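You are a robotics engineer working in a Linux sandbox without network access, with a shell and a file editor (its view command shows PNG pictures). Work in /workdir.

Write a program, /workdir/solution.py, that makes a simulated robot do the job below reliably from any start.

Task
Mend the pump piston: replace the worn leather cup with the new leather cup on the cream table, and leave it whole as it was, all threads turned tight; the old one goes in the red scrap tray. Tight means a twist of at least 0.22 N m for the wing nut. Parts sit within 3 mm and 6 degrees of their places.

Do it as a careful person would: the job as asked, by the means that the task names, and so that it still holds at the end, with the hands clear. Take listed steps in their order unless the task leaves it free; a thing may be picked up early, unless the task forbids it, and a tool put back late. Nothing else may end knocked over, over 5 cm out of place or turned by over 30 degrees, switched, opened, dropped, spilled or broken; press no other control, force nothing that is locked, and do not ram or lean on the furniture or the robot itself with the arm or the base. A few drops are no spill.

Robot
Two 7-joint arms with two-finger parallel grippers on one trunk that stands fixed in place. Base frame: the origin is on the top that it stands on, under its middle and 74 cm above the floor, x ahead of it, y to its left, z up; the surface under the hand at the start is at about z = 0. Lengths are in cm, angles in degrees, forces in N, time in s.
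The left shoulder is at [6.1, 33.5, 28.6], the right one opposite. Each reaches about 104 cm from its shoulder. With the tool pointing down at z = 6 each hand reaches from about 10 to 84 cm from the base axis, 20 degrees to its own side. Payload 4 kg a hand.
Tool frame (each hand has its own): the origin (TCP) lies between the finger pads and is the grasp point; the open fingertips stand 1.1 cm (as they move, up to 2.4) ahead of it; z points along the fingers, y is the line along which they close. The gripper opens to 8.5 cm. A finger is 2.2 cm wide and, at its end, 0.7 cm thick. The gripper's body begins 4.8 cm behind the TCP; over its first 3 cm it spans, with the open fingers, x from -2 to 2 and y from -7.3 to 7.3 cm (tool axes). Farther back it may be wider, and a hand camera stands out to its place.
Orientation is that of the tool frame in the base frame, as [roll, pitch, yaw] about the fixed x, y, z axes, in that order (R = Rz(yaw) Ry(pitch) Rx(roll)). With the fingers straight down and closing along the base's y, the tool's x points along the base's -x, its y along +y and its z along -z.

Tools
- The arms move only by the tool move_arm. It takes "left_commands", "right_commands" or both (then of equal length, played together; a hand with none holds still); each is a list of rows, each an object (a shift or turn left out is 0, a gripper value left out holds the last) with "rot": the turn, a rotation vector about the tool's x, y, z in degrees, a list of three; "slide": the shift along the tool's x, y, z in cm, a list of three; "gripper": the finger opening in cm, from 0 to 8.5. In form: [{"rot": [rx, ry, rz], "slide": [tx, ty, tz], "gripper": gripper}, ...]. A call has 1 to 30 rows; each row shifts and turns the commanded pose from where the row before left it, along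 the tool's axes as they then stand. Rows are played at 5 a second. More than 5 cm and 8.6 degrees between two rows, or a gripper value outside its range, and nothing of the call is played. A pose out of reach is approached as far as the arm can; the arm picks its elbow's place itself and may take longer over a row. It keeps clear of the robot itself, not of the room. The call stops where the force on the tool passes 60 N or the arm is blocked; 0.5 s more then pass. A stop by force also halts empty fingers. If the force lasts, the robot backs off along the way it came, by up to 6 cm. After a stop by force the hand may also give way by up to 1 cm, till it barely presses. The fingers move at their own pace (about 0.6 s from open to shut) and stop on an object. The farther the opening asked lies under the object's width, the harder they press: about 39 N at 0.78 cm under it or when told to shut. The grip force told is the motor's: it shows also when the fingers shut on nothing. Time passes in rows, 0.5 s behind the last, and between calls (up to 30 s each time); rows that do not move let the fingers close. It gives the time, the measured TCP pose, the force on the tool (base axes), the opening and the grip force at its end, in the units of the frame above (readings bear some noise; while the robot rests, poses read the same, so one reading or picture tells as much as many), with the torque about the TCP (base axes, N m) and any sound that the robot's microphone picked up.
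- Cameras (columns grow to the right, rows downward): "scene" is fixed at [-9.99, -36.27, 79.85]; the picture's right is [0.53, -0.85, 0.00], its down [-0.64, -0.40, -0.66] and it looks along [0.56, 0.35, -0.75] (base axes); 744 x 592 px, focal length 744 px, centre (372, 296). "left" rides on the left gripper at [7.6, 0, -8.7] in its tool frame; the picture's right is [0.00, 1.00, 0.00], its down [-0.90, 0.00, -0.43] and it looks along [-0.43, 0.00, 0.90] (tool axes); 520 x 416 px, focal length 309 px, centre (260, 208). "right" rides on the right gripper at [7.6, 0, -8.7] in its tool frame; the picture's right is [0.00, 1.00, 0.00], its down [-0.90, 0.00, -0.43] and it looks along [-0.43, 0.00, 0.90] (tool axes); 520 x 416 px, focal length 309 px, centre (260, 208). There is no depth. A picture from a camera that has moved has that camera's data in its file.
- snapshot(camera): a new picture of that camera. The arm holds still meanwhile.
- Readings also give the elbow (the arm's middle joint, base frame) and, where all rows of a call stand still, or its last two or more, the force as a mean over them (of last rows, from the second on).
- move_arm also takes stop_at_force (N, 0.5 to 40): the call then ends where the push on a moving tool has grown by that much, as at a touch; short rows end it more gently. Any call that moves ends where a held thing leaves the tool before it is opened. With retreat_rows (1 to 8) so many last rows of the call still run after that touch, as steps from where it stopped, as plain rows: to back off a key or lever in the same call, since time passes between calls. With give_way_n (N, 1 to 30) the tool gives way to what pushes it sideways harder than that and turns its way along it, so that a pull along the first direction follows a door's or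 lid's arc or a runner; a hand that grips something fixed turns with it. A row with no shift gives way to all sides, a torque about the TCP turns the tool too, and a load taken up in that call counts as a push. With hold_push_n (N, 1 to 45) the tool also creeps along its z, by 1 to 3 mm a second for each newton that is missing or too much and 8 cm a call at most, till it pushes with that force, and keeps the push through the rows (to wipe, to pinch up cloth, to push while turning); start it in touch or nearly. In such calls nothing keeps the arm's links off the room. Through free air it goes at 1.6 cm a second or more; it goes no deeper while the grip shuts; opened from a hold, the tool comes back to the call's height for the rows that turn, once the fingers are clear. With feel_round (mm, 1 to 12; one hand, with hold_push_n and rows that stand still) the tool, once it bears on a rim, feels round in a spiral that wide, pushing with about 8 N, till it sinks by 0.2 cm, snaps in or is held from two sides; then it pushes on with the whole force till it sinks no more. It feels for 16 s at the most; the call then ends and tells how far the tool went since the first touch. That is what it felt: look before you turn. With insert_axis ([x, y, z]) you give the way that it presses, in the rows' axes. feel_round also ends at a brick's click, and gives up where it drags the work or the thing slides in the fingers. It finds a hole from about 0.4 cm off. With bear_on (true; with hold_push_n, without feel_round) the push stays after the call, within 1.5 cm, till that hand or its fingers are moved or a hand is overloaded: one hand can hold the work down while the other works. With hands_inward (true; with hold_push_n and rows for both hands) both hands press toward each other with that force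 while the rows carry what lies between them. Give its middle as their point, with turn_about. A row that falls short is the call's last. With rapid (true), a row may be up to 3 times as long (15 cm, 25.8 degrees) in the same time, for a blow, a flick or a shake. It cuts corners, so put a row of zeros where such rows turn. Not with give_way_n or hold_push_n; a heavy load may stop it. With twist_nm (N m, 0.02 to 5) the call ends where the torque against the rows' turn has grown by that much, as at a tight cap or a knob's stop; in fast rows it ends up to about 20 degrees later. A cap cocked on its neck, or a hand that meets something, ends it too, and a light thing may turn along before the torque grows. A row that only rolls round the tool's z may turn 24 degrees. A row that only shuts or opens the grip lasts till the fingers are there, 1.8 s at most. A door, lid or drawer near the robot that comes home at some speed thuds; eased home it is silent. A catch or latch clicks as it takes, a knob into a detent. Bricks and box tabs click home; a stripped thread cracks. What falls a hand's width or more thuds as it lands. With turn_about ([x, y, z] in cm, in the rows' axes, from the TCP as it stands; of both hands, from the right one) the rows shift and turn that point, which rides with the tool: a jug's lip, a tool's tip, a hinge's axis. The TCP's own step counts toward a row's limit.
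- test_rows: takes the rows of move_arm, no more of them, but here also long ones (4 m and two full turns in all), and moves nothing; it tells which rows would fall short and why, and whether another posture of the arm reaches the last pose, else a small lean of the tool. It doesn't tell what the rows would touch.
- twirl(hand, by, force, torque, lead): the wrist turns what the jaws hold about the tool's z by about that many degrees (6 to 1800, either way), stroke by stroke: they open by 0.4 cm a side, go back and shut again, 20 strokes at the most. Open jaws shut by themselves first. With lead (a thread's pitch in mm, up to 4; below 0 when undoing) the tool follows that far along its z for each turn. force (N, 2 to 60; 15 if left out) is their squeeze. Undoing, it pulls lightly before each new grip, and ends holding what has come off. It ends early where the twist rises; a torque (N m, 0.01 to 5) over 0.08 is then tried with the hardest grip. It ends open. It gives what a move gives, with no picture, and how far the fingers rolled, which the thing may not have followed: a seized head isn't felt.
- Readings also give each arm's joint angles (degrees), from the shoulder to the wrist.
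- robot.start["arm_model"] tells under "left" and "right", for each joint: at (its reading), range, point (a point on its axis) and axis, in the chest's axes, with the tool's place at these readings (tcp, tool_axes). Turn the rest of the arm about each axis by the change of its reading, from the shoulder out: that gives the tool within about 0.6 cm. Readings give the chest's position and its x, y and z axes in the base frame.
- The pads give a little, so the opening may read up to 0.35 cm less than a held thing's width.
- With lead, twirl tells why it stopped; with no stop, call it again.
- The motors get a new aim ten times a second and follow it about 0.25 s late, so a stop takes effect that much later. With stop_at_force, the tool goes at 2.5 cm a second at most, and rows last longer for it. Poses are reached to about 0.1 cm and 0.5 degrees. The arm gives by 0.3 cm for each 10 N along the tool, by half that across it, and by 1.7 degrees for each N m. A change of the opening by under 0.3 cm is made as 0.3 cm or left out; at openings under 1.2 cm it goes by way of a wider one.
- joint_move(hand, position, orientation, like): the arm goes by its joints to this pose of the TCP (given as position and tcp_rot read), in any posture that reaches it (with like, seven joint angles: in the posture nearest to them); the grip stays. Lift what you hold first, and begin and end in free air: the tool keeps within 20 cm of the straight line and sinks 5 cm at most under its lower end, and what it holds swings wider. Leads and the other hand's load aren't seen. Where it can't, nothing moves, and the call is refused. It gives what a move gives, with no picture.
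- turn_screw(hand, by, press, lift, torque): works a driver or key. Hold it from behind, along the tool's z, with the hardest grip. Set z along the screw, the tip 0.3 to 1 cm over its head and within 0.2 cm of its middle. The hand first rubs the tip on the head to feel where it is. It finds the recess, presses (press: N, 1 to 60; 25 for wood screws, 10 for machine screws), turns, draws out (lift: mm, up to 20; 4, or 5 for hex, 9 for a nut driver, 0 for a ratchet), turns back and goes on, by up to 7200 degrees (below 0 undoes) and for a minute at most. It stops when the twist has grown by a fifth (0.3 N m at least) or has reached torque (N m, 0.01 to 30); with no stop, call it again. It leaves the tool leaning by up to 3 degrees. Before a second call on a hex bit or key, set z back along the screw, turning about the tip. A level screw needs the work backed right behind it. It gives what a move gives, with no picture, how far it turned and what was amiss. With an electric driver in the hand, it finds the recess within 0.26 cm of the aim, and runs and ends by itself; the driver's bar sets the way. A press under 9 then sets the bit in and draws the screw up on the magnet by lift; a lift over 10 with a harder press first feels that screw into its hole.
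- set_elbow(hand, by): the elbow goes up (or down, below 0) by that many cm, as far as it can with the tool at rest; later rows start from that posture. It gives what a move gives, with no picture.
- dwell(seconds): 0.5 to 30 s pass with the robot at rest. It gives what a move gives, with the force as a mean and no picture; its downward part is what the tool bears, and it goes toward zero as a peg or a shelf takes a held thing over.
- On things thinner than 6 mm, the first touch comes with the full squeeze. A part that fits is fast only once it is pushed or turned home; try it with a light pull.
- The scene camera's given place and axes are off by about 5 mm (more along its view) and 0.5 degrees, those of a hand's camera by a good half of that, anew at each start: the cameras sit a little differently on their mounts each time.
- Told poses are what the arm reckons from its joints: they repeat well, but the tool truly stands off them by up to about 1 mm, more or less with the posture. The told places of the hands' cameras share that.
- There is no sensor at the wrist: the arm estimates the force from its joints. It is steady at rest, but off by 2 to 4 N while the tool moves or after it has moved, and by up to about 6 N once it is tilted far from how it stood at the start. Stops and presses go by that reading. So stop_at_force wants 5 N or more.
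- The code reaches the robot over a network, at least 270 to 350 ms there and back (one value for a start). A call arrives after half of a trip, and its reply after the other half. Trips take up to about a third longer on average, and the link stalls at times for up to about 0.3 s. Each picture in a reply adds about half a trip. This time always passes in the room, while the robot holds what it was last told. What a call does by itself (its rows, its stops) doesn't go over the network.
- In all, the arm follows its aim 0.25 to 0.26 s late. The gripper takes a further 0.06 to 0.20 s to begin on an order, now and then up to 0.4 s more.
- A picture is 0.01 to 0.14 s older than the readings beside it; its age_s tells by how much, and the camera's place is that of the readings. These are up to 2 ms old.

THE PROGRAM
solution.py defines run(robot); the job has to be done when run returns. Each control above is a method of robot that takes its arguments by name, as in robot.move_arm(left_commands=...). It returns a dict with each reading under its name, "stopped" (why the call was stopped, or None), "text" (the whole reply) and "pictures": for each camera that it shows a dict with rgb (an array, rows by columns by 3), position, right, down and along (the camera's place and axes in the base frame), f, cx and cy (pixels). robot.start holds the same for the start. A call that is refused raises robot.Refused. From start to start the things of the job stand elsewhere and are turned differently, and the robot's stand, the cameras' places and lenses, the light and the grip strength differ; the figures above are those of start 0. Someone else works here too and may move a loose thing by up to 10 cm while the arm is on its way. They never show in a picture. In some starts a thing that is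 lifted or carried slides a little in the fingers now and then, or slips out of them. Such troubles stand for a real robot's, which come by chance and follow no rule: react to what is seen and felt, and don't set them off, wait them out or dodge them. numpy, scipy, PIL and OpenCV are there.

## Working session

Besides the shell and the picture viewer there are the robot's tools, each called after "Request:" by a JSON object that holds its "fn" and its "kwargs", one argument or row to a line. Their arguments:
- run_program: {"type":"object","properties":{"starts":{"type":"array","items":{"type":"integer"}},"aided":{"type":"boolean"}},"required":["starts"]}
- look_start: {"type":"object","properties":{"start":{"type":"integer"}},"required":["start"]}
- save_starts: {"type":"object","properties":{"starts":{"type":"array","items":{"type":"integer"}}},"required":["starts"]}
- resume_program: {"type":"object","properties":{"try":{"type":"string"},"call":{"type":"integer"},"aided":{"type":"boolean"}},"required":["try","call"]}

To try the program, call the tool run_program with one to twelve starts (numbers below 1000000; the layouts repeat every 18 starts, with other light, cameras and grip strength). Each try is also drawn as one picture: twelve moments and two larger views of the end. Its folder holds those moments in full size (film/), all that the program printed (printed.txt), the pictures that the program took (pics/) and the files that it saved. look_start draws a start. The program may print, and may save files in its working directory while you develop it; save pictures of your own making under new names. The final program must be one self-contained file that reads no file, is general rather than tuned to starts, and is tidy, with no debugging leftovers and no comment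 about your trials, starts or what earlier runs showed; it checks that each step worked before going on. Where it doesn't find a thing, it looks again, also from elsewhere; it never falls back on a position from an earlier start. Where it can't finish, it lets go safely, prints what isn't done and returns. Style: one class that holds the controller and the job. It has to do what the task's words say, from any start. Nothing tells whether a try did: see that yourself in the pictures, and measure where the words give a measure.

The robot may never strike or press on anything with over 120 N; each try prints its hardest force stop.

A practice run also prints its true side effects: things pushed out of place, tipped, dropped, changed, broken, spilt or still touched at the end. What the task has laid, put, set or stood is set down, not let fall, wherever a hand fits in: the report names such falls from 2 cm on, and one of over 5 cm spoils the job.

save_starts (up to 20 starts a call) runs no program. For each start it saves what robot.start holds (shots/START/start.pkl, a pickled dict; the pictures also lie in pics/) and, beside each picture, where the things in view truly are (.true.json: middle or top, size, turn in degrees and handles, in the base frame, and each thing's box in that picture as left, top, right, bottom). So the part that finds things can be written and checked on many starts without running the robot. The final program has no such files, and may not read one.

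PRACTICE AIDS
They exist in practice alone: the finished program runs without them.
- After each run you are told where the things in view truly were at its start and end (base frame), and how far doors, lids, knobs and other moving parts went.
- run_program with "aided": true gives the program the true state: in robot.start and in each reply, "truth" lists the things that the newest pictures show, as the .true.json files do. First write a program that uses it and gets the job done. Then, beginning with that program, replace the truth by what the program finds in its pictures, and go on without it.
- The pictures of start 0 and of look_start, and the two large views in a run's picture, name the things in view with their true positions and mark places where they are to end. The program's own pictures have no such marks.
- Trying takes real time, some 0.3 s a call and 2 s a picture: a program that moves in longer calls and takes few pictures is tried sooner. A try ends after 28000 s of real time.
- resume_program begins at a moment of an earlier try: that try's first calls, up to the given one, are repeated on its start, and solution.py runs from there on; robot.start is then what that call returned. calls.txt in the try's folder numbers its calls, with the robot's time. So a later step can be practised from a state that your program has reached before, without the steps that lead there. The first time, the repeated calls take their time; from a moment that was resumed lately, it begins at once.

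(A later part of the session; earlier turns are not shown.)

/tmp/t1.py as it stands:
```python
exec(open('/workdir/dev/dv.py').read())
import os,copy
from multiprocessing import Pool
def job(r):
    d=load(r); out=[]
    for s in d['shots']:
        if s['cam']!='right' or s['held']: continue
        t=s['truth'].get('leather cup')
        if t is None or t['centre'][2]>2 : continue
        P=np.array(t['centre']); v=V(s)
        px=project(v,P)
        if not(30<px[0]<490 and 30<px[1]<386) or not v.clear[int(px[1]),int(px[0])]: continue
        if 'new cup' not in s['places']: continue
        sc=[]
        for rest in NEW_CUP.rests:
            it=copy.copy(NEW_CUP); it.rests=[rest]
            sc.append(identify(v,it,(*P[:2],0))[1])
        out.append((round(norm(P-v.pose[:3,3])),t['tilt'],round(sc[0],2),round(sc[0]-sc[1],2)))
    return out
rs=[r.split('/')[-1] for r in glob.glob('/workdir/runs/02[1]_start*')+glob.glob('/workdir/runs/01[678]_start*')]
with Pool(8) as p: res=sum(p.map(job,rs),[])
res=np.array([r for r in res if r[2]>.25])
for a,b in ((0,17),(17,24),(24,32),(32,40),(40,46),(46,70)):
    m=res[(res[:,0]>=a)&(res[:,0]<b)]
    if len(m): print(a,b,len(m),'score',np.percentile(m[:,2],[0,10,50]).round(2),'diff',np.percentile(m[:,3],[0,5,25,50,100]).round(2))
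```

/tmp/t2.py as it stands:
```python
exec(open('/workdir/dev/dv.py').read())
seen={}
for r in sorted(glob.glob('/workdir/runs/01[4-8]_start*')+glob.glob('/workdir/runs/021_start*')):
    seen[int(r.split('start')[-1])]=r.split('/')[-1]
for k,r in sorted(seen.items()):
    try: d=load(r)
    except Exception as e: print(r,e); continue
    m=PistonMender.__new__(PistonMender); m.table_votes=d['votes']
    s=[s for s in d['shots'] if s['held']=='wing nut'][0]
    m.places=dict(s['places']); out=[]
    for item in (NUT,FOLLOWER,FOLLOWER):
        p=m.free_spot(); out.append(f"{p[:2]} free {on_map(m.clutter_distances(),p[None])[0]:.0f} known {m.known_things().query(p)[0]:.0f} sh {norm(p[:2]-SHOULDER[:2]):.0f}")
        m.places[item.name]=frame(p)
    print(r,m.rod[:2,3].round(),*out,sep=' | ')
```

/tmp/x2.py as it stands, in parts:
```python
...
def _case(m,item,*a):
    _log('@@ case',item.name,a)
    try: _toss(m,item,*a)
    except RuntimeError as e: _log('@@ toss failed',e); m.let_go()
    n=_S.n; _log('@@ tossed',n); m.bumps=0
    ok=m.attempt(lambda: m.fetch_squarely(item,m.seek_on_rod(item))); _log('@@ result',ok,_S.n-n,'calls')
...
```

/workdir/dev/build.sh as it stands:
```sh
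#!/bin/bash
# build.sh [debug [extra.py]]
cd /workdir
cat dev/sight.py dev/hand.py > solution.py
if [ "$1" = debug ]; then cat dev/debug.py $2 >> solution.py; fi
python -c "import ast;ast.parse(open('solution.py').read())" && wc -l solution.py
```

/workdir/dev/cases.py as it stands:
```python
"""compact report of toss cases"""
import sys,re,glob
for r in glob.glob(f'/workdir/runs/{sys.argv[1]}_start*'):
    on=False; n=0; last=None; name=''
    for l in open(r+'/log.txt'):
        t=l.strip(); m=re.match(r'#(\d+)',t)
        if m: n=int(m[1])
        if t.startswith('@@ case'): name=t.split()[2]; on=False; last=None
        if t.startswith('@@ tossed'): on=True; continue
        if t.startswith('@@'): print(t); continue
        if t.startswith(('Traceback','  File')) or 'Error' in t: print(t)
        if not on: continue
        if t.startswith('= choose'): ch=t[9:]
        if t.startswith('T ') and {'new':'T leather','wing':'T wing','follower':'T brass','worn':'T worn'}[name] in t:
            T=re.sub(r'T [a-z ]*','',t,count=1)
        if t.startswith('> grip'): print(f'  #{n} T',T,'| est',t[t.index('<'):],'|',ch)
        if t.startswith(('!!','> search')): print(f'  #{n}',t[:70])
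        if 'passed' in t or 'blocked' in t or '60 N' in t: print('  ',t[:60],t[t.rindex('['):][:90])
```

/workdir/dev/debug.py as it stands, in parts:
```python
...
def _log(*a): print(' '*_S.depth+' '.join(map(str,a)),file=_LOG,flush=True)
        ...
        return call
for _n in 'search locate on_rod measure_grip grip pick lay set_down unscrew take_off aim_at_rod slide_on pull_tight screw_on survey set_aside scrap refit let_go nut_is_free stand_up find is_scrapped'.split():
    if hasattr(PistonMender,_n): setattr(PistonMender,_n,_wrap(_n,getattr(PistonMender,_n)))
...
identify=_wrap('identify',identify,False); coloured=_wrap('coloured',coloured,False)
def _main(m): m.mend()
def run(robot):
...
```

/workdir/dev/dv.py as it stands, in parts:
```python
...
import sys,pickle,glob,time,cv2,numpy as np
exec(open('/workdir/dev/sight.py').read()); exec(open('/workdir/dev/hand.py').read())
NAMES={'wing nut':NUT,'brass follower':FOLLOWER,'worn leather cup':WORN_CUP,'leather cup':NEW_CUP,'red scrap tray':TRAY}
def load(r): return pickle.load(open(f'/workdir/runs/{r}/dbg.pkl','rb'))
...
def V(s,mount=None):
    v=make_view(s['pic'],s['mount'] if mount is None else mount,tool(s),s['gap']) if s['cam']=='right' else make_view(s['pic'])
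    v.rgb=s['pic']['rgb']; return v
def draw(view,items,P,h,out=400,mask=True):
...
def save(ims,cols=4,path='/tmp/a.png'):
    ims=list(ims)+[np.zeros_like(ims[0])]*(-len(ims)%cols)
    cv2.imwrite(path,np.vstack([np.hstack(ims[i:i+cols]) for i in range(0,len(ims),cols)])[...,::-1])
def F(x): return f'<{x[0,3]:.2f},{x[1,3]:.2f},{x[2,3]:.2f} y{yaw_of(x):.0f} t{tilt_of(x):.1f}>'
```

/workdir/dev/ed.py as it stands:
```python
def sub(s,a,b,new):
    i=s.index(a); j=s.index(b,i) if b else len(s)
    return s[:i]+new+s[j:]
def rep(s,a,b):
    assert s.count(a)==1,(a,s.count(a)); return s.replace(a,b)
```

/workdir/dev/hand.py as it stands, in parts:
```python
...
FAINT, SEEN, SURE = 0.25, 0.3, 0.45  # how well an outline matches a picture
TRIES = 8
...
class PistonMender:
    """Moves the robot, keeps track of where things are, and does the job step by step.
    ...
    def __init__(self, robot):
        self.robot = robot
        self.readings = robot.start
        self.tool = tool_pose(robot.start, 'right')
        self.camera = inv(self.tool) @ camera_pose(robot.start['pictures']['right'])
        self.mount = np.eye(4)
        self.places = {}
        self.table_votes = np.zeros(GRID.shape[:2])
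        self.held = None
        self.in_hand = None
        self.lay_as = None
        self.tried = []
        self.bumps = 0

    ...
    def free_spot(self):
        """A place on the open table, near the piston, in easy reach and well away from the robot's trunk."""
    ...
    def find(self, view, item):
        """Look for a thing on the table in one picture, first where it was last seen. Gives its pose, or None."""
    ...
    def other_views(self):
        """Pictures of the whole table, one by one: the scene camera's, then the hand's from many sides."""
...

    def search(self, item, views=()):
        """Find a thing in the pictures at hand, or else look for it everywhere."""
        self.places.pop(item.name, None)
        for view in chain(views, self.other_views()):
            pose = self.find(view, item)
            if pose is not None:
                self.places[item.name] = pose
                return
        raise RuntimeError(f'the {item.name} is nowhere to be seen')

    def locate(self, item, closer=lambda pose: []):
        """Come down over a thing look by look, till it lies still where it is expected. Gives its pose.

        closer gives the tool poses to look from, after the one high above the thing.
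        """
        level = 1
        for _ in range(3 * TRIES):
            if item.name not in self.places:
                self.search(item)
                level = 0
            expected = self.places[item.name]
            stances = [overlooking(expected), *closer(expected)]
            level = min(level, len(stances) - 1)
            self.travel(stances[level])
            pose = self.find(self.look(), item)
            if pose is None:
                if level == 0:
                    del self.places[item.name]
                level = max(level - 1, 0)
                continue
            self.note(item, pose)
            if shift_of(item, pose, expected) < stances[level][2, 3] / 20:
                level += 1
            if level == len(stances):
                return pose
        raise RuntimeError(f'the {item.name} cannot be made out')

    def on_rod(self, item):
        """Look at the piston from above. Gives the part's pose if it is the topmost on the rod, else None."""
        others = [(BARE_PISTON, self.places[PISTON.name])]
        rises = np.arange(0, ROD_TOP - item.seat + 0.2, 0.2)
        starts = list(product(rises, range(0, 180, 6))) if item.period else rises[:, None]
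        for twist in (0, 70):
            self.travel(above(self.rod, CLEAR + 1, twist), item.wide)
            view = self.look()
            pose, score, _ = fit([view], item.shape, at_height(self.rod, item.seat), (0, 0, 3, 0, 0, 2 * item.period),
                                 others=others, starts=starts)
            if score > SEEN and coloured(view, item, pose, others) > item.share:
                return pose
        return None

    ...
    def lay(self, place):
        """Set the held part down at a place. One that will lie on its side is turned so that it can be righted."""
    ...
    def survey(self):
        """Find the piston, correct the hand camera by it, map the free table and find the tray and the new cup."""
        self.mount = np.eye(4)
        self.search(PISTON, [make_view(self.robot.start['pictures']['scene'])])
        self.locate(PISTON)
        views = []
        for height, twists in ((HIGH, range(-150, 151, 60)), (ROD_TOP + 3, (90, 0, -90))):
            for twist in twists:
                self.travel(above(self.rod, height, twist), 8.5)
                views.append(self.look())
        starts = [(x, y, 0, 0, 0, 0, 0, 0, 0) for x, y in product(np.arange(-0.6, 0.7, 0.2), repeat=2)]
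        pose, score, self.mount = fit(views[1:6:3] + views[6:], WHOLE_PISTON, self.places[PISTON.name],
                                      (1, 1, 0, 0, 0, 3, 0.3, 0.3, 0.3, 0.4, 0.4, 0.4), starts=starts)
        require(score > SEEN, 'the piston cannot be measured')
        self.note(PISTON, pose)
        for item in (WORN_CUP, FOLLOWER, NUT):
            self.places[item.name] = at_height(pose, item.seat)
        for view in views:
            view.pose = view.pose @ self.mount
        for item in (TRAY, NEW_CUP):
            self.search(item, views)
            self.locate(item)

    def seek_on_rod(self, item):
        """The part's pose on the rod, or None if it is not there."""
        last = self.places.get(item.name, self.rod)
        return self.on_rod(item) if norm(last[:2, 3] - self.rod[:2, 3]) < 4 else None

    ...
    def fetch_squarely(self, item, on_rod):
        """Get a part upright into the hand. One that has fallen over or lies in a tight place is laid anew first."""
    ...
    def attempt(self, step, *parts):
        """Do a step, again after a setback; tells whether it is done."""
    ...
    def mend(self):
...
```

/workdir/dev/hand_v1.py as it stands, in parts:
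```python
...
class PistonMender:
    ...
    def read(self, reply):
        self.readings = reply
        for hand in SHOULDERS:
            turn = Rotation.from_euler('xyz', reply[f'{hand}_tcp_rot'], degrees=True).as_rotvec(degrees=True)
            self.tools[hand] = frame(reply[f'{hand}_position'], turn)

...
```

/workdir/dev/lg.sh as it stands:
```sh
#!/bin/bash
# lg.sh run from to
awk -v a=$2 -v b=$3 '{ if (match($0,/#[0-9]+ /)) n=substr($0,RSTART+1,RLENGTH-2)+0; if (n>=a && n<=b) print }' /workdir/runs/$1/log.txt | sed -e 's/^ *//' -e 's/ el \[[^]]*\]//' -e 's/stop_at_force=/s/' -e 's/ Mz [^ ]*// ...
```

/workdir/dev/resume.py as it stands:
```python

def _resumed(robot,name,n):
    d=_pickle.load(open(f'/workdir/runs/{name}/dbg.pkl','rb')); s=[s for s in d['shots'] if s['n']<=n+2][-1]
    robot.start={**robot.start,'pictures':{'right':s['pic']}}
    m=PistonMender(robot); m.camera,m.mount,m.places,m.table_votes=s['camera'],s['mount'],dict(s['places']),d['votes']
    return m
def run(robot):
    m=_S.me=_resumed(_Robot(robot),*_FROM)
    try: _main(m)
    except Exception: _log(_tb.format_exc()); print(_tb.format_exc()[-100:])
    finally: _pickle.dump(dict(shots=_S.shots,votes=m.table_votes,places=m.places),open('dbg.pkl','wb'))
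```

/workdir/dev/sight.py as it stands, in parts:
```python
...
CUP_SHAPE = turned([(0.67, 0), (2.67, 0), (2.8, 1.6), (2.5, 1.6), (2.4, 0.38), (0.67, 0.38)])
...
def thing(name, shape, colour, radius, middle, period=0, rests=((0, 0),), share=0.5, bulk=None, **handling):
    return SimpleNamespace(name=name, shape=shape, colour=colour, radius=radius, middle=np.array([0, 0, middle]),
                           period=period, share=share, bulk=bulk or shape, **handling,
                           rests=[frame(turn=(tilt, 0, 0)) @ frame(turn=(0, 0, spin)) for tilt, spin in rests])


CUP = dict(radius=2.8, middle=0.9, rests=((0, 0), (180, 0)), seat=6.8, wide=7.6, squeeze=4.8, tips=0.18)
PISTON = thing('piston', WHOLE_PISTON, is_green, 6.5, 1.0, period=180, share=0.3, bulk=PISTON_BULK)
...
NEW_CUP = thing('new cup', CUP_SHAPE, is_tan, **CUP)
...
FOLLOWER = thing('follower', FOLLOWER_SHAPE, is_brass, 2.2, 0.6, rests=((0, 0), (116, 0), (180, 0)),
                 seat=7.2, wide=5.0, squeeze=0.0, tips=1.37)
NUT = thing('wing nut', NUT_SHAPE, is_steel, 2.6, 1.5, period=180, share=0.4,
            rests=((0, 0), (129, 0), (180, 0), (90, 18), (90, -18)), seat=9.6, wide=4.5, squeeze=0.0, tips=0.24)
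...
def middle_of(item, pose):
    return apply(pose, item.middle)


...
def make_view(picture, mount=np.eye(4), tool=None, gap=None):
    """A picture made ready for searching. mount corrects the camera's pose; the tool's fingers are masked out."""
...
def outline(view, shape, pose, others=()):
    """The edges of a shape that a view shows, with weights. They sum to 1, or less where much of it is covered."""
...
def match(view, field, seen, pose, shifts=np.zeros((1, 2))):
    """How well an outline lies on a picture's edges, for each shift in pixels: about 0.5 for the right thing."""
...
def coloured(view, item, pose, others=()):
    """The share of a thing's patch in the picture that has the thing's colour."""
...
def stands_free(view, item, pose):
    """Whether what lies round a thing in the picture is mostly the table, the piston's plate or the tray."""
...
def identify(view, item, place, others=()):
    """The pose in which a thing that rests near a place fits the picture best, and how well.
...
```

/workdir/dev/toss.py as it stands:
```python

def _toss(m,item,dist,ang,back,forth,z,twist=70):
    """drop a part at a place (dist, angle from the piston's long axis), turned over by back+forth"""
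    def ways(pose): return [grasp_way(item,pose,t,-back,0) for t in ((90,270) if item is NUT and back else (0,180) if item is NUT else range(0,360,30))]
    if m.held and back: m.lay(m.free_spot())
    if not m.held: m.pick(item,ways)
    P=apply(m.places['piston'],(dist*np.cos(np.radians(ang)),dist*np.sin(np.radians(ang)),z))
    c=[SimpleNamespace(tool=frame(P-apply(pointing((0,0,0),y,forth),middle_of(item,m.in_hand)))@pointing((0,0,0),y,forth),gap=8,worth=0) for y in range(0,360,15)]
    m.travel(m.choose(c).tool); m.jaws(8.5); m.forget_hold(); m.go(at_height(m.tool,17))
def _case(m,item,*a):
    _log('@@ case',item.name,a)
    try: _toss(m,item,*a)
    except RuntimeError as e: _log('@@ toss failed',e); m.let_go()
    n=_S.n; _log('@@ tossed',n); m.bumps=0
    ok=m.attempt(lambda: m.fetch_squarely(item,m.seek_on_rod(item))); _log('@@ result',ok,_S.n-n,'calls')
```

```bash
cd /workdir && sed -i "s/s=\[s for s in d\['shots'\] if s\['held'\]=='wing nut'\]\[0\]/s=[s for s in d['shots'] if s['held']=='wing nut']\n    if not s: print(r,'none'); continue\n    s=s[0]/" /tmp/t2.py && python /tmp/t2.py; ls runs
```

```text
017_start0 none
016_start2 | [40. -6.] | [ 52. -17.] free 16 known 9 sh 49 | [26.  1.] free 15 known 9 sh 40 | [ 26. -15.] free 16 known 9 sh 27
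016_start3 | [45. -2.] | [ 46. -17.] free 22 known 11 sh 43 | [30. -5.] free 24 known 9 sh 37 | [ 58. -11.] free 28 known 9 sh 57
016_start4 | [45. -6.] | [ 48. -21.] free 23 known 11 sh 44 | [30. -3.] free 17 known 9 sh 39 | [ 58. -15.] free 23 known 9 sh 55
016_start5 | [29.  5.] | [40. -5.] free 14 known 9 sh 44 | [20. 19.] free 16 known 9 sh 54 | [42.  5.] free 10 known 9 sh 53
015_start6 | [40. -7.] | [ 46. -21.] free 21 known 10 sh 42 | [ 34. -21.] free 19 known 10 sh 31 | [ 54. -13.] free 29 known 8 sh 52
016_start7 | [40. -6.] | [ 48. -19.] free 23 known 9 sh 44 | [ 36. -21.] free 21 known 10 sh 32 | [26.  1.] free 17 known 9 sh 40
016_start8 | [45. -2.] | [30.  3.] free 16 known 9 sh 44 | [30. -7.] free 25 known 9 sh 36 | [ 58. -11.] free 28 known 9 sh 57
016_start9 | [40. -7.] | [ 46. -21.] free 19 known 10 sh 42 | [ 54. -13.] free 25 known 9 sh 52 | [ 34. -21.] free 23 known 10 sh 31
015_start10 | [29.  5.] | [36. 19.] free 14 known 9 sh 60 | [16. 15.] free 17 known 9 sh 50 | [22. -9.] free 19 known 9 sh 29
018_start11 | [ 31. -19.] | [32. -3.] free 15 known 9 sh 40 | [ 44. -13.] free 11 known 9 sh 43 | [ 32. -35.] free 15 known 9 sh 26
021_start12 | [ 27. -22.] | [ 36. -45.] free 15 known 10 sh 32 | [ 42. -25.] free 10 known 8 sh 37 | [ 34. -35.] free 10 known 8 sh 28
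021_start13 | [28.  5.] | [40. -5.] free 13 known 9 sh 44 | [20. 19.] free 23 known 9 sh 54 | [22. -9.] free 19 known 9 sh 29
021_start14 | [45. -2.] | [ 46. -17.] free 22 known 11 sh 43 | [30.  9.] free 17 known 9 sh 49 | [ 58. -11.] free 28 known 9 sh 57
021_start17 | [ 31. -26.] | [28. -9.] free 16 known 10 sh 33 | [ 36. -41.] free 14 known 9 sh 31 | [ 46. -27.] free 11 known 8 sh 40
002_start0
003_start0
004_start0
005_start0
006_start0
007_start0
008_start0
009_start0
010_start0
011_start10
011_start12
012_start0
012_start1
012_start11
012_start13
012_start2
012_start3
012_start4
012_start5
012_start6
012_start7
012_start8
012_start9
013_start0
013_start1
014_start10
014_start11
014_start12
014_start13
014_start2
014_start3
014_start4
014_start5
014_start6
014_start7
014_start8
014_start9
015_start10
015_start6
016_start11
016_start12
016_start13
016_start14
016_start17
016_start2
016_start3
016_start4
016_start5
016_start7
016_start8
016_start9
017_start0
018_start11
019_start2
020_start2
021_start12
021_start13
021_start14
021_start17
```

```bash
cd /workdir && cat dev/resume.py dev/toss.py > /tmp/x2.py && cat >> /tmp/x2.py <<'EOF'
_FROM=('016_start2',156)
def _main(m):
    _case(m,NEW_CUP,17,90,40,85,4.5)
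    _case(m,NEW_CUP,16,-90,40,88,5)
    m.lay(m.free_spot())
    _case(m,FOLLOWER,16,90,40,88,4.5)
    _case(m,FOLLOWER,0.9,0,0,0,12.5)
    _case(m,FOLLOWER,1.5,90,0,0,12.5)
    m.lay(m.free_spot())
    _case(m,NUT,0.9,90,0,0,13)
    _case(m,NUT,1.5,0,0,0,13)
    _case(m,NUT,0.0,0,0,0,13)
    m.lay(m.free_spot())
    _case(m,NEW_CUP,1.2,0,0,0,13)
    _case(m,NEW_CUP,0.5,90,0,0,13)
EOF
dev/build.sh debug /tmp/x2.py
```

```text
1260 solution.py
```

Request:
{"fn": "resume_program", "kwargs": {
  "try": "016_start2",
  "call": 156,
  "aided": true
}}

```text
start 2: the program ran to its end; ended at 3133 s after 2659 calls; force stops 0; side effects: none; picture: runs/022_start2/film.png
truly, at the start (base frame, cm): leather cup middle [40.0, -6.5, 5.0], turned 0.0 degrees; piston spacer middle [40.0, -6.5, 5.7], turned 0.0 degrees; leather cup middle [47.1, 1.5, 0.8], turned 131.0 degrees; brass follower middle [40.0, -6.5, 8.4], turned 0.0 degrees; wing nut middle [40.0, -6.5, 10.6], turned 0.0 degrees; worn leather cup middle [40.0, -6.5, 7.6], turned 0.0 degrees; pump scrap top [67.0, -1.5, 0.4], turned 0.0 degrees; leaflet middle [51.5, 21.4, 13.3], turned -10.0 degrees
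truly, at the end (base frame, cm): leather cup middle [40.0, -6.5, 5.0], turned 0.0 degrees; piston spacer middle [40.0, -6.5, 5.7], turned 0.0 degrees; leather cup middle [35.4, -6.1, 3.5], turned -127.0 degrees; brass follower middle [25.8, 1.1, 1.2], turned 80.0 degrees; wing nut middle [50.1, -19.0, 1.1], turned 178.0 degrees; worn leather cup middle [66.7, -1.2, 1.2], turned 30.0 degrees; pump scrap top [67.0, -1.5, 0.4], turned 0.0 degrees; leaflet middle [51.5, 21.4, 13.3], turned -10.0 degrees; red scrap tray middle [67.0, -1.5, 1.2], turned 0.0 degrees
Setback: the new cup cannot be made out.
Setback: the new cup cannot be made out.
Setback: the new cup cannot be made out.
Setback: the new cup cannot be made out.
Setback: the new cup cannot be made out.
Setback: the new cup cannot be made out.
Setback: the new cup cannot be made out.
Setback: the new cup cannot be made out.
Setback: the new cup cannot be made out.
Setback: the new cup cannot be made out.
Setback: the new cup cannot be made out.
Setback: the new cup cannot be made out.
Setback: the new cup cannot be made out.
Setback: the new cup cannot be made out.
Setback: the new cup cannot be made out.
Setback: the new cup cannot be made out.
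```

```bash
cd /workdir && python dev/cases.py 022 | cut -c1-210 | head -80
```

```text
@@ case new cup (17, 90, 40, 85, 4.5)
  #49 T [43.0, -27.6, 0.8] y 139.0 t 0 | est <42.97,-27.58,0.00 y-0 t0.0> | way<43.24,-27.10,2.49 y-120 t160.0> g7.6 w-2.0 s0
  #73 T [26.0, -15.0, 0.8] y 138.0 t 0 | est <25.96,-14.95,0.00 y-0 t0.0> | way<25.96,-14.95,2.24 y-135 t180.0> g7.6 w0.0 s0
@@ result True 51 calls
@@ case new cup (16, -90, 40, 88, 5)
  #127 T [40.1, 7.3, 0.8] y 77.0 t 0 | est <40.14,7.45,0.00 y-0 t0.0> | way<40.14,7.45,2.24 y120 t180.0> g7.6 w0.0 s0
@@ result True 21 calls
@@ case follower (16, 90, 40, 88, 4.5)
@@ toss failed something is in the way of the hand
  #193 T [25.9, -15.0, 0.8] y 152.0 t 0 | est <26.12,1.04,-0.00 y-0 t0.0> | way<26.12,1.04,3.77 y-120 t180.0> g6.2 w0.0 s0
@@ result True 15 calls
@@ case follower (0.9, 0, 0, 0, 12.5)
  #221 T [29.5, -3.3, 1.2] y -172.0 t 0 | est <29.49,-3.21,0.00 y-0 t0.0> | way<29.49,-3.21,3.77 y-165 t180.0> g6.2 w0.0 s0
@@ result True 22 calls
@@ case follower (1.5, 90, 0, 0, 12.5)
  #257 T [35.4, -17.7, 1.6] y 149.0 t 117 | est <34.69,-18.38,2.12 y-41 t116.0> | way<35.05,-17.97,2.26 y139 t180.0> g6.0 w-0.0 s0
  #287 T [26.0, 1.5, 1.6] y -154.0 t 117 | est <26.36,0.49,2.12 y20 t116.0> | way<26.02,1.42,2.46 y-70 t143.0> g6.2 w3.5 s94
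  #314 T [25.7, 1.2, 1.2] y 50.0 t 0 | est <25.72,1.22,-0.00 y-0 t0.0> | way<25.72,1.22,3.77 y-90 t180.0> g6.2 w0.0 s0
@@ result True 87 calls
@@ case wing nut (0.9, 90, 0, 0, 13)
  #366 T [40.1, -22.1, 0.9] y 168.0 t 129 | est <40.29,-21.24,1.48 y168 t129.0> | way<40.05,-22.38,2.33 y168 t180.0> g5.4 w-0.0 s0
  #391 T [50.7, -19.0, 1.0] y -137.0 t 90 | est <50.12,-18.23,1.04 y-48 t90.0> | way<51.29,-19.52,2.31 y132 t169.0> g6.8 w3.5 s68
  #416 T [49.3, -18.7, 1.1] y -125.0 t 0 | est <49.30,-18.64,-0.00 y56 t0.0> | way<49.30,-18.64,2.64 y-124 t180.0> g4.5 w-0.0 s0
@@ result True 73 calls
@@ case wing nut (1.5, 0, 0, 0, 13)
  #450 T [29.8, 2.9, 0.9] y 130.0 t 129 | est <29.07,2.42,1.48 y-49 t129.0> | way<29.95,3.19,2.13 y-139 t180.0> g6.9 w-0.0 s0
  #475 T [49.8, -18.9, 0.9] y 70.0 t 129 | est <48.98,-18.50,1.48 y-112 t129.0> | way<50.64,-19.17,2.33 y158 t138.0> g6.9 w3.5 s99
  #504 T [48.7, -18.8, 1.1] y 82.0 t 0 | est <48.76,-18.77,0.00 y83 t0.0> | way<48.76,-18.77,2.64 y83 t180.0> g4.5 w-0.0 s0
@@ result True 82 calls
@@ case wing nut (0.0, 0, 0, 0, 13)
  #522 T [40.0, -6.5, 11.6] y -154.0 t 0 | est <39.85,-6.49,10.72 y-77 t0.5> | way<48.76,-18.77,2.64 y83 t180.0> g4.5 w-0.0 s0
@@ result True 12 calls
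@@ case new cup (1.2, 0, 0, 0, 13)
  #572 > search new cup
  #576 > search new cup
  #580 > search new cup
  #589 > search new cup
  #593 > search new cup
  #602 > search new cup
  #606 > search new cup
  #615 > search new cup
  #619 > search new cup
  #623 > search new cup
  #627 > search new cup
  #636 > search new cup
  #640 > search new cup
  #644 > search new cup
  #648 > search new cup
  #652 > search new cup
  #656 > search new cup
  #665 > search new cup
  #674 > search new cup
  #680 > search new cup
  #684 > search new cup
  #688 > search new cup
  #692 !! the new cup cannot be made out
  #700 > search new cup
  #705 > search new cup
  #709 > search new cup
  #713 > search new cup
  #722 > search new cup
  #726 > search new cup
  #730 > search new cup
  #739 > search new cup
  #743 > search new cup
  #752 > search new cup
  #756 > search new cup
  #760 > search new cup
  #764 > search new cup
  #768 > search new cup
  #772 > search new cup
  #776 > search new cup
  #785 > search new cup
  #789 > search new cup
  #793 > search new cup
  #797 > search new cup
  #801 > search new cup
  #805 > search new cup
  #809 > search new cup
  #813 > search new cup
```

```bash
cd /workdir && dev/lg.sh 022_start2 555 600 200 | grep -v identify | head -60; dev/lg.sh 022_start2 170 180 200 | grep -v identify | head -30; cat > /tmp/t3.py <<'EOF'
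exec(open('/workdir/dev/dv.py').read())
d=load('022_start2')
ss=[s for s in d['shots'] if 560<s['n']<590][:8]
save([draw(V(s),[],(37,-6.3,4),9,mask=False) for s in ss])
print([s['n'] for s in ss], ss[-1]['truth']['leather cup'])
EOF
python /tmp/t3.py
```

```text
#555 r4 1359.3 [25.95,-15.03,16.51] y-180 l1 F [0.3,1.2,-0.1] g 5.16 12.8 j7 65.2 
#556 r7 1361.5 [38.86,-6.44,16.37] y-135 l0 F [0.2,0.2,-0.3] g 5.16 13.0 j7 123.7 
#557 r3 1363.3 [38.8,-6.38,14.5] y-135 l0 F [0.7,1.4,0.7] g 5.16 13.2 j7 122.7 s12 
#558 r1 1364.7 [38.81,-6.38,14.52] y-135 l0 F [0.7,1.4,0.8] g 8.52 0.1 j7 122.7 
#559 r2 1365.9 [38.86,-6.36,16.97] y-135 l0 F [0.2,0.5,0.3] g 8.52 0.0 j7 123.8 
@@ tossed 559
> on_rod new cup
#560 r2 1367.2 [39.98,-6.54,17.5] y-141 l0 F [-0.4,0.2,-0.1] g 7.64 0.0 j7 120.0 
T leather cup [35.4,-6.1,3.5] y -127.0 t 62
= fit (<40.01,-6.48,6.15 y-0 t0.0>,0.32) in tool 
#562 r10 1370.5 [39.96,-6.56,17.45] y-78 l1 F [-0.8,0.1,0.7] g 7.64 0.1 j7 175.6 ['OOR: row 9 (row 9: joint 6,7 at its end (1 is at the sh']
= fit (<40.01,-6.48,3.75 y-0 t0.0>,0.34) in tool 
> pick new cup fn
#564 r1 1372.0 [39.97,-6.57,17.49] y-78 l1 F [-0.8,0.2,0.9] g 7.64 0.1 j7 175.5 
> locate new cup fn
= choose way<38.73,-6.45,14.43 y-135 t180.0> g7.6 w0.0 s0
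#566 r8 1374.9 [38.76,-6.44,17.47] y-135 l1 F [0.3,0.7,-0.2] g 7.64 0.0 j7 124.6 
#567 r2 1376.1 [38.65,-6.47,16.53] y-135 l0 F [0.0,1.0,0.3] g 7.64 0.0 j7 124.6 
= choose way<38.73,-6.45,14.43 y-135 t180.0> g7.6 w0.0 s0
#570 r5 1379.3 [38.57,-6.53,31.02] y-135 l0 F [-0.2,1.4,1.5] g 7.64 0.1 j7 135.8 
#571 r4 1381.0 [38.8,-6.5,30.99] y-140 l15 F [-0.5,-0.7,0.8] g 7.64 0.1 j7 125.3 
> search new cup
#573 snap scene
= choose way<34.90,-4.89,3.49 y165 t160.0> g7.6 w-2.0 s0
#575 r2 1384.0 [35.47,-5.19,31.01] y-136 l15 F [1.1,-0.8,1.7] g 7.64 0.0 j7 124.1 
> search new cup
#577 snap scene
= choose way<34.89,-4.88,3.49 y165 t160.0> g7.6 w-2.0 s0
#579 r2 1387.5 [35.47,-5.12,30.95] y-136 l15 F [1.1,-0.7,1.4] g 7.64 0.1 j7 124.6 
> search new cup
#581 snap scene
#582 test short: row 3,4,5,6,7,8,9 (row 3: joint 6,7 at its end (1 is at the shoulder); short by 0.3 cm and 3.0
#583 test short: row 4,5,6,7,8 (row 4: joint 6,7 at its end (1 is at the shoulder); short by 2.9 cm and 19.0 degr
#584 test short: row 4,5,6,7,8,9 (row 4: joint 6,7 at its end (1 is at the shoulder); short by 2.4 cm and 20.0 d
#585 test short: row 4,5,6,7,8 (row 4: joint 6,7 at its end (1 is at the shoulder); short by 2.7 cm and 19.0 degr
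#586 test short: row 4,5,6,7 (row 4: joint 6,7 at its end (1 is at the shoulder); short by 1.9 cm and 10.0 degrees
= choose way<36.93,-4.73,3.27 y-165 t138.0> g7.6 w3.5 s110
#588 r2 1392.7 [36.44,-4.98,30.94] y-137 l15 F [-1.3,0.2,2.1] g 7.64 0.1 j7 125.0 
> search new cup
#590 snap scene
= choose way<34.88,-4.89,3.49 y165 t160.0> g7.6 w-2.0 s0
#592 r2 1396.1 [35.49,-5.15,30.99] y-136 l15 F [0.2,-0.5,0.3] g 7.64 0.0 j7 124.3 
> search new cup
#594 snap scene
#595 test short: row 3,4,5,6,7,8,9 (row 3: joint 6,7 at its end (1 is at the shoulder); short by 0.3 cm and 3.0
#596 test short: row 4,5,6,7,8 (row 4: joint 6,7 at its end (1 is at the shoulder); short by 2.9 cm and 19.0 degr
#597 test short: row 4,5,6,7,8,9 (row 4: joint 6,7 at its end (1 is at the shoulder); short by 2.4 cm and 20.0 d
#598 test short: row 4,5,6,7,8 (row 4: joint 6,7 at its end (1 is at the shoulder); short by 2.7 cm and 19.0 degr
#599 test short: row 4,5,6,7 (row 4: joint 6,7 at its end (1 is at the shoulder); short by 1.9 cm and 10.0 degrees
= choose way<36.89,-4.73,3.27 y-165 t138.0> g7.6 w3.5 s110
#170 r12 629.3 [37.69,-19.45,16.52] y150 l0 F [-0.2,0.9,0.1] g 2.32 37.2 j7 90.8 
#171 r7 631.5 [26.84,1.25,16.55] y-165 l0 F [-1.0,0.0,-0.7] g 2.32 37.0 j7 95.7 
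#172 r6 633.5 [26.83,1.1,16.5] y-165 l40 F [-1.0,1.2,-3.0] g 2.32 36.8 j7 115.0 
#173 r10 638.0 [26.73,1.18,7.93] y-165 l40 F [0.1,0.4,-1.4] g 2.32 36.8 j7 116.7 s12 
T leather cup [25.8,-15.0,0.8] y 153.0 t 0
T brass follower [26.0,0.9,5.2] y -1.0 t 0
= fit (<25.87,1.02,4.02 y15 t0.5>,0.57) in tool <1.85,0.08,3.60 y-180 t139.9>
> set_down <26.00,1.00,0.00 y15 t0.0>
#175 r8 641.3 [26.95,1.22,4.68] y-165 l40 F [0.6,0.5,-1.2] g 2.32 36.9 j7 117.5 s10 
#176 r10 643.8 [26.92,1.2,3.95] y-165 l40 F [0.7,0.3,-0.6] g 2.32 36.8 j7 118.1 s6 ['stopped in row 9 touch
#177 r1 645.2 [26.92,1.2,3.95] y-165 l40 F [0.7,0.5,-0.9] g 3.96 0.1 j7 118.1 
#178 r3 646.6 [26.83,1.19,10.98] y-165 l40 F [-0.3,1.6,-1.2] g 3.96 0.1 j7 115.9 
T brass follower [26.2,1.0,1.2] y 0.0 t 0
#180 r1 648.8 [26.83,1.2,10.94] y-165 l40 F [-0.4,1.6,-1.1] g 5.56 0.2 j7 116.0 
[561, 563, 568, 572, 573, 576, 577, 580] {'name': 'leather cup', 'centre': [35.4, -6.1, 3.5], 'size': [5.6, 5.6, 1.6], 'yaw': -127.0, 'tilt': 62, 'foot_top_z': [-0.3, 7.3]}
```

View /tmp/a.png

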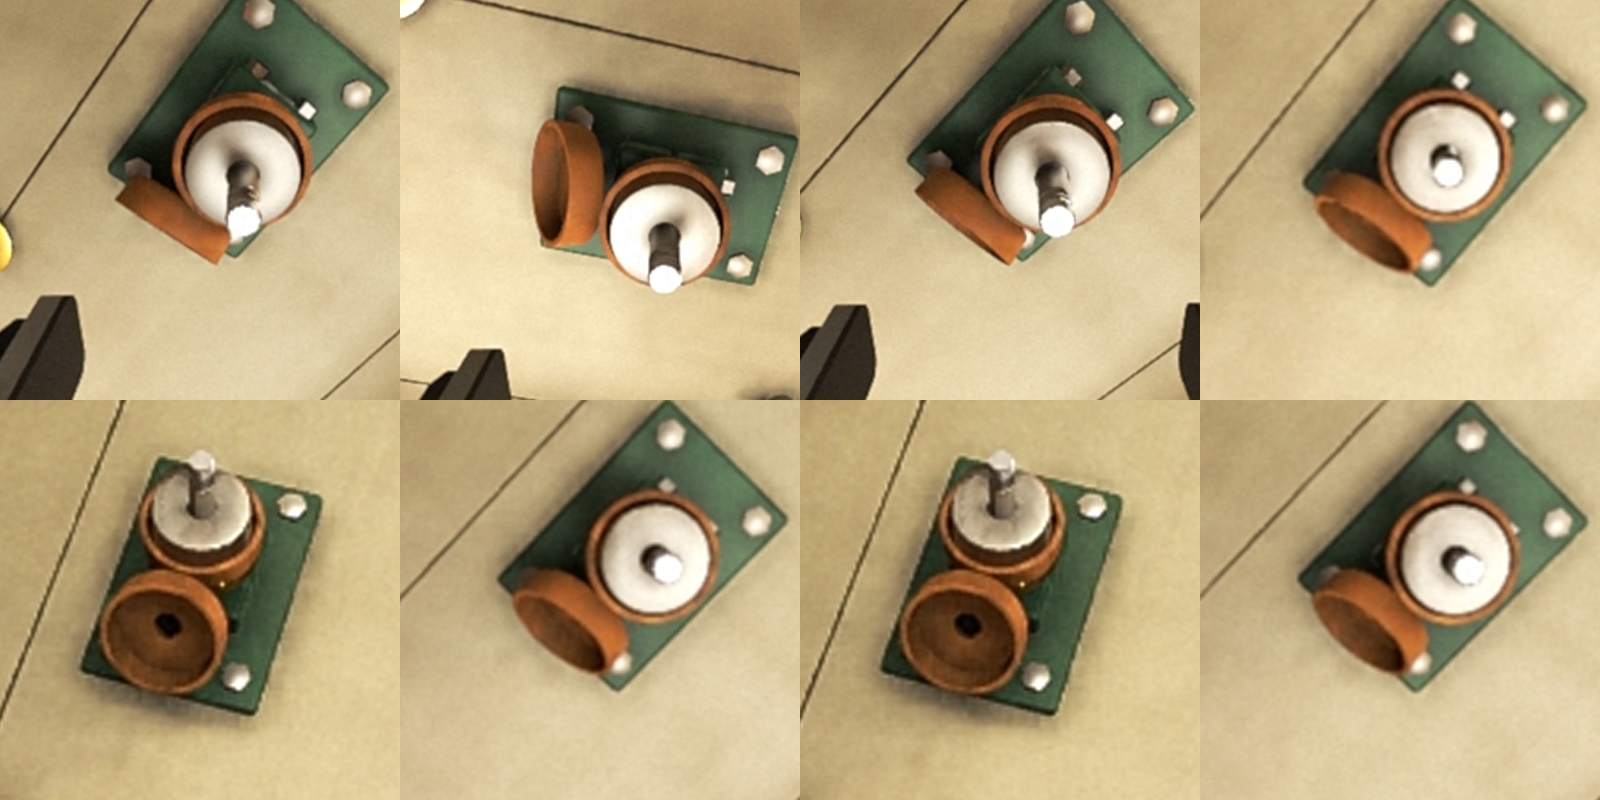

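```bash
cd /workdir && cat > /tmp/e.py <<'EOF'
exec(open('/workdir/dev/ed.py').read())
s=open('/workdir/dev/sight.py').read()
s=rep(s,"CUP = dict(radius=2.8, middle=0.9, rests=((0, 0), (180, 0)), seat=6.8, wide=7.6, squeeze=4.8, tips=0.18)",
"""CUP = dict(radius=2.8, middle=0.9, rests=((0, 0), (62, 0), (90, 0), (118, 0), (180, 0)),
           seat=6.8, wide=7.6, squeeze=4.8, tips=0.18)""")
open('/workdir/dev/sight.py','w').write(s)
s=open('/workdir/dev/hand.py').read()
s=sub(s,"    def search(self","            expected = self.places[item.name]",'''    def sightings(self, item, views):
        """Where the pictures at hand, and then new ones from everywhere, show a thing."""
        for view in chain(views, self.other_views()):
            pose = self.find(view, item)
            if pose is not None:
                yield pose
        raise RuntimeError(f'the {item.name} is nowhere to be seen')

    def locate(self, item, closer=lambda pose: [], views=()):
        """Come down over a thing look by look, till it lies still where it is expected. Gives its pose.

        closer gives the tool poses to look from, after the one high above the thing.
        """
        level, sightings = 1, self.sightings(item, views)
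        for _ in range(3 * TRIES):
            if item.name not in self.places:
                self.places[item.name], level = next(sightings), 0
''')
s=rep(s,'''        self.mount = np.eye(4)
        self.search(PISTON, [make_view(self.robot.start['pictures']['scene'])])
        self.locate(PISTON)
''','''        self.mount, self.places = np.eye(4), {}
        self.locate(PISTON, views=[make_view(self.robot.start['pictures']['scene'])])
''')
s=rep(s,'''            self.search(item, views)
            self.locate(item)
''','''            self.locate(item, views=views)
''')
s=rep(s,"if score > SEEN and coloured(view, item, pose, others) > item.share:\n                return pose","if score > SEEN and pose[2, 3] > item.seat - 0.5 and coloured(view, item, pose, others) > item.share:\n                return pose")
open('/workdir/dev/hand.py','w').write(s)
s=open('/workdir/dev/debug.py').read()
s=rep(s,"'search locate on_rod","'other_views locate on_rod")
open('/workdir/dev/debug.py','w').write(s)
EOF
python /tmp/e.py; sed -i "s/'> search'/'> other_views'/" dev/rep.py dev/cases.py; sed -i "s/'> other_views') and n>45/'> other_views') and n>45/" dev/rep.py; grep -n "search\|other_views" dev/rep.py dev/cases.py dev/hand.py; sed -n '712,718p' runs/022_start2/calls.txt | cut -c1-150; grep -n "1365.9" runs/022_start2/calls.txt | cut -c1-150
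cat > /tmp/t3.py <<'EOF'
exec(open('/workdir/dev/dv.py').read())
d=load('022_start2')
ss=[s for s in d['shots'] if 560<s['n']<590][:8]
ims=[]
for s in ss:
    m=PistonMender.__new__(PistonMender); m.table_votes=d['votes']; m.places=dict(s['places']); m.held=None
    v=V(s); t=time.time(); p=m.find(v,NEW_CUP)
    o=[(PISTON.bulk,m.places['piston'])]
    if p is None:
        p,sc=identify(v,NEW_CUP,(35.4,-6.1,1),o); print('  none',sc,coloured(v,NEW_CUP,p,o),stands_free(v,NEW_CUP,p))
    print(s['n'],F(p),middle_of(NEW_CUP,p).round(2),round(match(v,'fine',outline(v,CUP_SHAPE,p,o),p)[0],2),round(time.time()-t,1))
EOF
python /tmp/t3.py; sed -i 's/for rest in NEW_CUP.rests:/for rest in NEW_CUP.rests:/; s/round(sc\[0\]-sc\[1\],2)/round(sc[0]-max(sc[1:-1]),2)/' /tmp/t1.py; python /tmp/t1.py
```

```text
dev/rep.py:13:            if intight: tight.append(re.search(r'Mz (\S+)',t)[1])
dev/rep.py:19:        if t.startswith('> other_views') and n>45: out.append(f'#{n} {t}')
dev/cases.py:17:        if t.startswith(('!!','> other_views')): print(f'  #{n}',t[:70])
dev/hand.py:316:    def other_views(self):
dev/hand.py:327:        for view in chain(views, self.other_views()):
712 1361.5 s move_arm
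713 1363.3 s move_arm
714 1364.7 s move_arm
715 1365.9 s move_arm
716 1367.2 s move_arm
717 1367.5 s snapshot
718 1370.5 s move_arm
715:715 1365.9 s move_arm
561 <36.11,-6.05,3.36 y-89 t62.0> [35.32 -6.07  3.78] 0.62 1.4
563 <36.05,-6.00,3.36 y-89 t62.0> [35.25 -6.01  3.78] 0.57 2.0
568 <36.15,-6.01,3.36 y-88 t62.0> [35.36 -6.04  3.78] 0.53 1.7
572 <36.07,-5.99,3.36 y-88 t62.0> [35.27 -6.02  3.78] 0.57 1.0
573 <34.23,-5.26,4.22 y-89 t118.0> [35.03 -5.25  3.8 ] 0.51 0.7
576 <36.03,-5.96,3.36 y-87 t62.0> [35.24 -6.    3.78] 0.54 0.6
577 <34.23,-5.25,4.22 y-89 t118.0> [35.02 -5.24  3.8 ] 0.52 0.6
580 <36.00,-6.00,3.36 y-88 t62.0> [35.21 -6.03  3.78] 0.53 0.7
0 17 31 score [0.62 0.64 0.68] diff [0.27 0.3  0.36 0.41 0.51]
17 24 4 score [0.65 0.66 0.68] diff [0.27 0.27 0.28 0.32 0.48]
24 32 32 score [0.47 0.55 0.61] diff [0.13 0.14 0.17 0.22 0.32]
32 40 17 score [0.54 0.55 0.56] diff [0.11 0.11 0.12 0.13 0.17]
40 46 21 score [0.47 0.5  0.54] diff [0.09 0.1  0.14 0.17 0.22]
46 70 2 score [0.54 0.54 0.55] diff [0.11 0.11 0.11 0.12 0.12]
```

```bash
cd /workdir && sed -i "s/'other_views locate on_rod/'locate on_rod/" dev/debug.py && python - <<'EOF'
s=open('/workdir/dev/debug.py').read()
s=s.replace("def _main(m): m.mend()","""_ov=PistonMender.other_views
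def _ov2(s):
    for i,v in enumerate(_ov(s)):
        _log('> other_views',i); yield v
PistonMender.other_views=_ov2
def _main(m): m.mend()""")
open('/workdir/dev/debug.py','w').write(s)
EOF
cat dev/resume.py dev/toss.py > /tmp/x2.py && cat >> /tmp/x2.py <<'EOF'
_FROM=('022_start2',559)
def _main(m):
    _log('@@ case new cup'); _log('@@ tossed'); item=NEW_CUP
    ok=m.attempt(lambda: m.fetch_squarely(item,m.seek_on_rod(item))); _log('@@ result',ok)
    for a in ((0.5,90,0,0,13),(1.2,90,0,0,13),(2.5,0,0,0,13),(3,90,0,0,13),(4,180,0,0,15),(0.3,0,0,0,13),(14,90,42,100,5)):
        if not m.held: break
        _case(m,NEW_CUP,*a)
EOF
dev/build.sh debug /tmp/x2.py
```

```text
1253 solution.py
```

Request:
{"fn": "resume_program", "kwargs": {
  "try": "022_start2",
  "call": 715,
  "aided": true
}}

```text
start 2: the program ran to its end; ended at 3881 s after 1505 calls; force stops 0; side effects: yd pump cup2 is still touched; picture: runs/023_start2/film.png
truly, at the start (base frame, cm): leather cup middle [40.0, -6.5, 5.0], turned 0.0 degrees; piston spacer middle [40.0, -6.5, 5.7], turned 0.0 degrees; leather cup middle [47.1, 1.5, 0.8], turned 131.0 degrees; brass follower middle [40.0, -6.5, 8.4], turned 0.0 degrees; wing nut middle [40.0, -6.5, 10.6], turned 0.0 degrees; worn leather cup middle [40.0, -6.5, 7.6], turned 0.0 degrees; pump scrap top [67.0, -1.5, 0.4], turned 0.0 degrees; leaflet middle [51.5, 21.4, 13.3], turned -10.0 degrees
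truly, at the end (base frame, cm): leather cup middle [40.0, -6.5, 5.0], turned 0.0 degrees; piston spacer middle [40.0, -6.5, 5.7], turned 0.0 degrees; leather cup middle [40.2, -20.3, 3.3], turned 102.0 degrees; brass follower middle [25.8, 1.1, 1.2], turned 80.0 degrees; wing nut middle [50.1, -19.0, 1.1], turned 178.0 degrees; worn leather cup middle [66.7, -1.2, 1.2], turned 30.0 degrees; pump scrap top [67.0, -1.5, 0.4], turned 0.0 degrees; red scrap tray middle [67.0, -1.5, 1.2], turned 0.0 degrees; leaflet middle [51.5, 21.4, 13.3], turned -10.0 degrees
Setback: the new cup has moved.
Setback: the new cup has moved.
Setback: the new cup cannot be made out.
Setback: the new cup cannot be made out.
Setback: the new cup cannot be made out.
Setback: the new cup cannot be made out.
Setback: the new cup cannot be made out.
Setback: the new cup cannot be made out.
Setback: the new cup cannot be made out.
Setback: something is in the way of the hand.
Setback: something is in the way of the hand.
```

```bash
cd /workdir && python dev/cases.py 023 | cut -c1-210 | uniq -f2 | head -60
```

```text
@@ case new cup
  #20 T [35.4, -6.1, 3.5] y -127.0 t 62 | est <36.11,-6.02,3.36 y-88 t62.0> | way<35.49,-6.04,3.31 y-178 t160.0> g7.6 w-2.0 s0
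  #46 T [39.7, -22.7, 0.8] y 165.0 t 0 | est <39.73,-22.64,0.00 y-0 t0.0> | way<39.73,-22.64,2.24 y-150 t180.0> g7.6 w0.0 s0
@@ result True
@@ case new cup (0.5, 90, 0, 0, 13)
  #78 !! the new cup has moved
  #108 T [39.6, -22.7, 3.2] y 165.0 t 0 | est <37.97,-15.24,1.60 y-180 t180.0> | way<38.39,-15.65,2.27 y135 t138.0> g7.6 w3.5 s110
  #137 T [35.5, -19.4, 0.8] y -36.0 t 0 | est <35.53,-19.30,0.00 y-0 t0.0> | way<35.53,-19.30,2.24 y-150 t180.0> g7.6 w0.0 s0
@@ result True 84 calls
@@ case new cup (1.2, 90, 0, 0, 13)
  #249 !! the new cup cannot be made out
  #921 T [39.9, -11.3, 1.9] y -11.0 t 30 | est <39.92,-10.90,1.60 y-180 t180.0> | way<40.22,-11.41,2.27 y120 t138.0> g7.6 w3.5 s110
  #949 T [39.8, -21.0, 0.8] y 26.0 t 0 | est <39.78,-20.97,0.00 y-0 t0.0> | way<39.78,-20.97,2.24 y180 t180.0> g7.6 w0.0 s0
@@ result True 806 calls
@@ case new cup (2.5, 0, 0, 0, 13)
  #1000 T [31.9, -6.9, 1.3] y 114.0 t 170 | est <31.81,-6.80,1.60 y-180 t180.0> | way<31.39,-6.80,2.31 y180 t160.0> g7.6 w-2.0 s0
  #1028 T [38.1, -21.0, 0.8] y 70.0 t 180 | est <38.06,-20.94,1.60 y-180 t180.0> | way<38.57,-21.24,2.27 y150 t138.0> g7.6 w3.5 s110
  #1057 T [35.6, -19.3, 0.8] y 44.0 t 0 | est <35.65,-19.25,0.00 y-0 t0.0> | way<35.65,-19.25,2.24 y180 t180.0> g7.6 w0.0 s0
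@@ result True 101 calls
@@ case new cup (3, 90, 0, 0, 13)
  #1088 T [35.8, -17.1, 0.8] y -125.0 t 180 | est <35.81,-17.03,1.60 y-180 t180.0> | way<35.81,-17.03,2.05 y105 t180.0> g7.6 w0.0 s0
  #1114 T [37.9, -21.1, 4.8] y -80.0 t 180 | est <37.98,-20.96,1.60 y-180 t180.0> | way<38.49,-20.66,2.27 y-150 t138.0> g7.6 w3.5 s110
  #1151 T [35.7, -19.3, 0.8] y -106.0 t 0 | est <35.68,-19.26,0.00 y-0 t0.0> | way<35.68,-19.26,2.24 y-90 t180.0> g7.6 w0.0 s0
@@ result True 88 calls
@@ case new cup (4, 180, 0, 0, 15)
  #1183 T [48.4, -6.1, 1.2] y -12.0 t 171 | est <48.20,-5.80,1.60 y-180 t180.0> | way<48.71,-6.10,2.27 y150 t138.0> g7.6 w3.5 s110
  #1221 T [35.7, -19.3, 0.8] y 132.0 t 0 | est <35.65,-19.23,0.00 y-0 t0.0> | way<35.65,-19.23,2.24 y-120 t180.0> g7.6 w0.0 s0
@@ result True 64 calls
@@ case new cup (0.3, 0, 0, 0, 13)
  #1262 !! something is in the way of the hand
  #1358 > other_views 0
  #1394 T [32.5, -4.5, 1.3] y 113.0 t 169 | est <32.72,-4.69,1.60 y-180 t180.0> | way<32.56,-4.12,2.27 y-75 t138.0> g7.6 w3.5 s110
  #1427 T [28.1, -15.9, 0.8] y 70.0 t 0 | est <28.04,-15.83,0.00 y-0 t0.0> | way<28.04,-15.83,2.24 y-135 t180.0> g7.6 w0.0 s0
@@ result True 199 calls
@@ case new cup (14, 90, 42, 100, 5)
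  #1502 T [40.1, -20.2, 0.8] y 101.0 t 0 | est <40.10,-20.10,0.00 y-0 t0.0> | way<40.10,-20.10,2.24 y-120 t180.0> g7.6 w0.0 s0
@@ result True 18 calls
```

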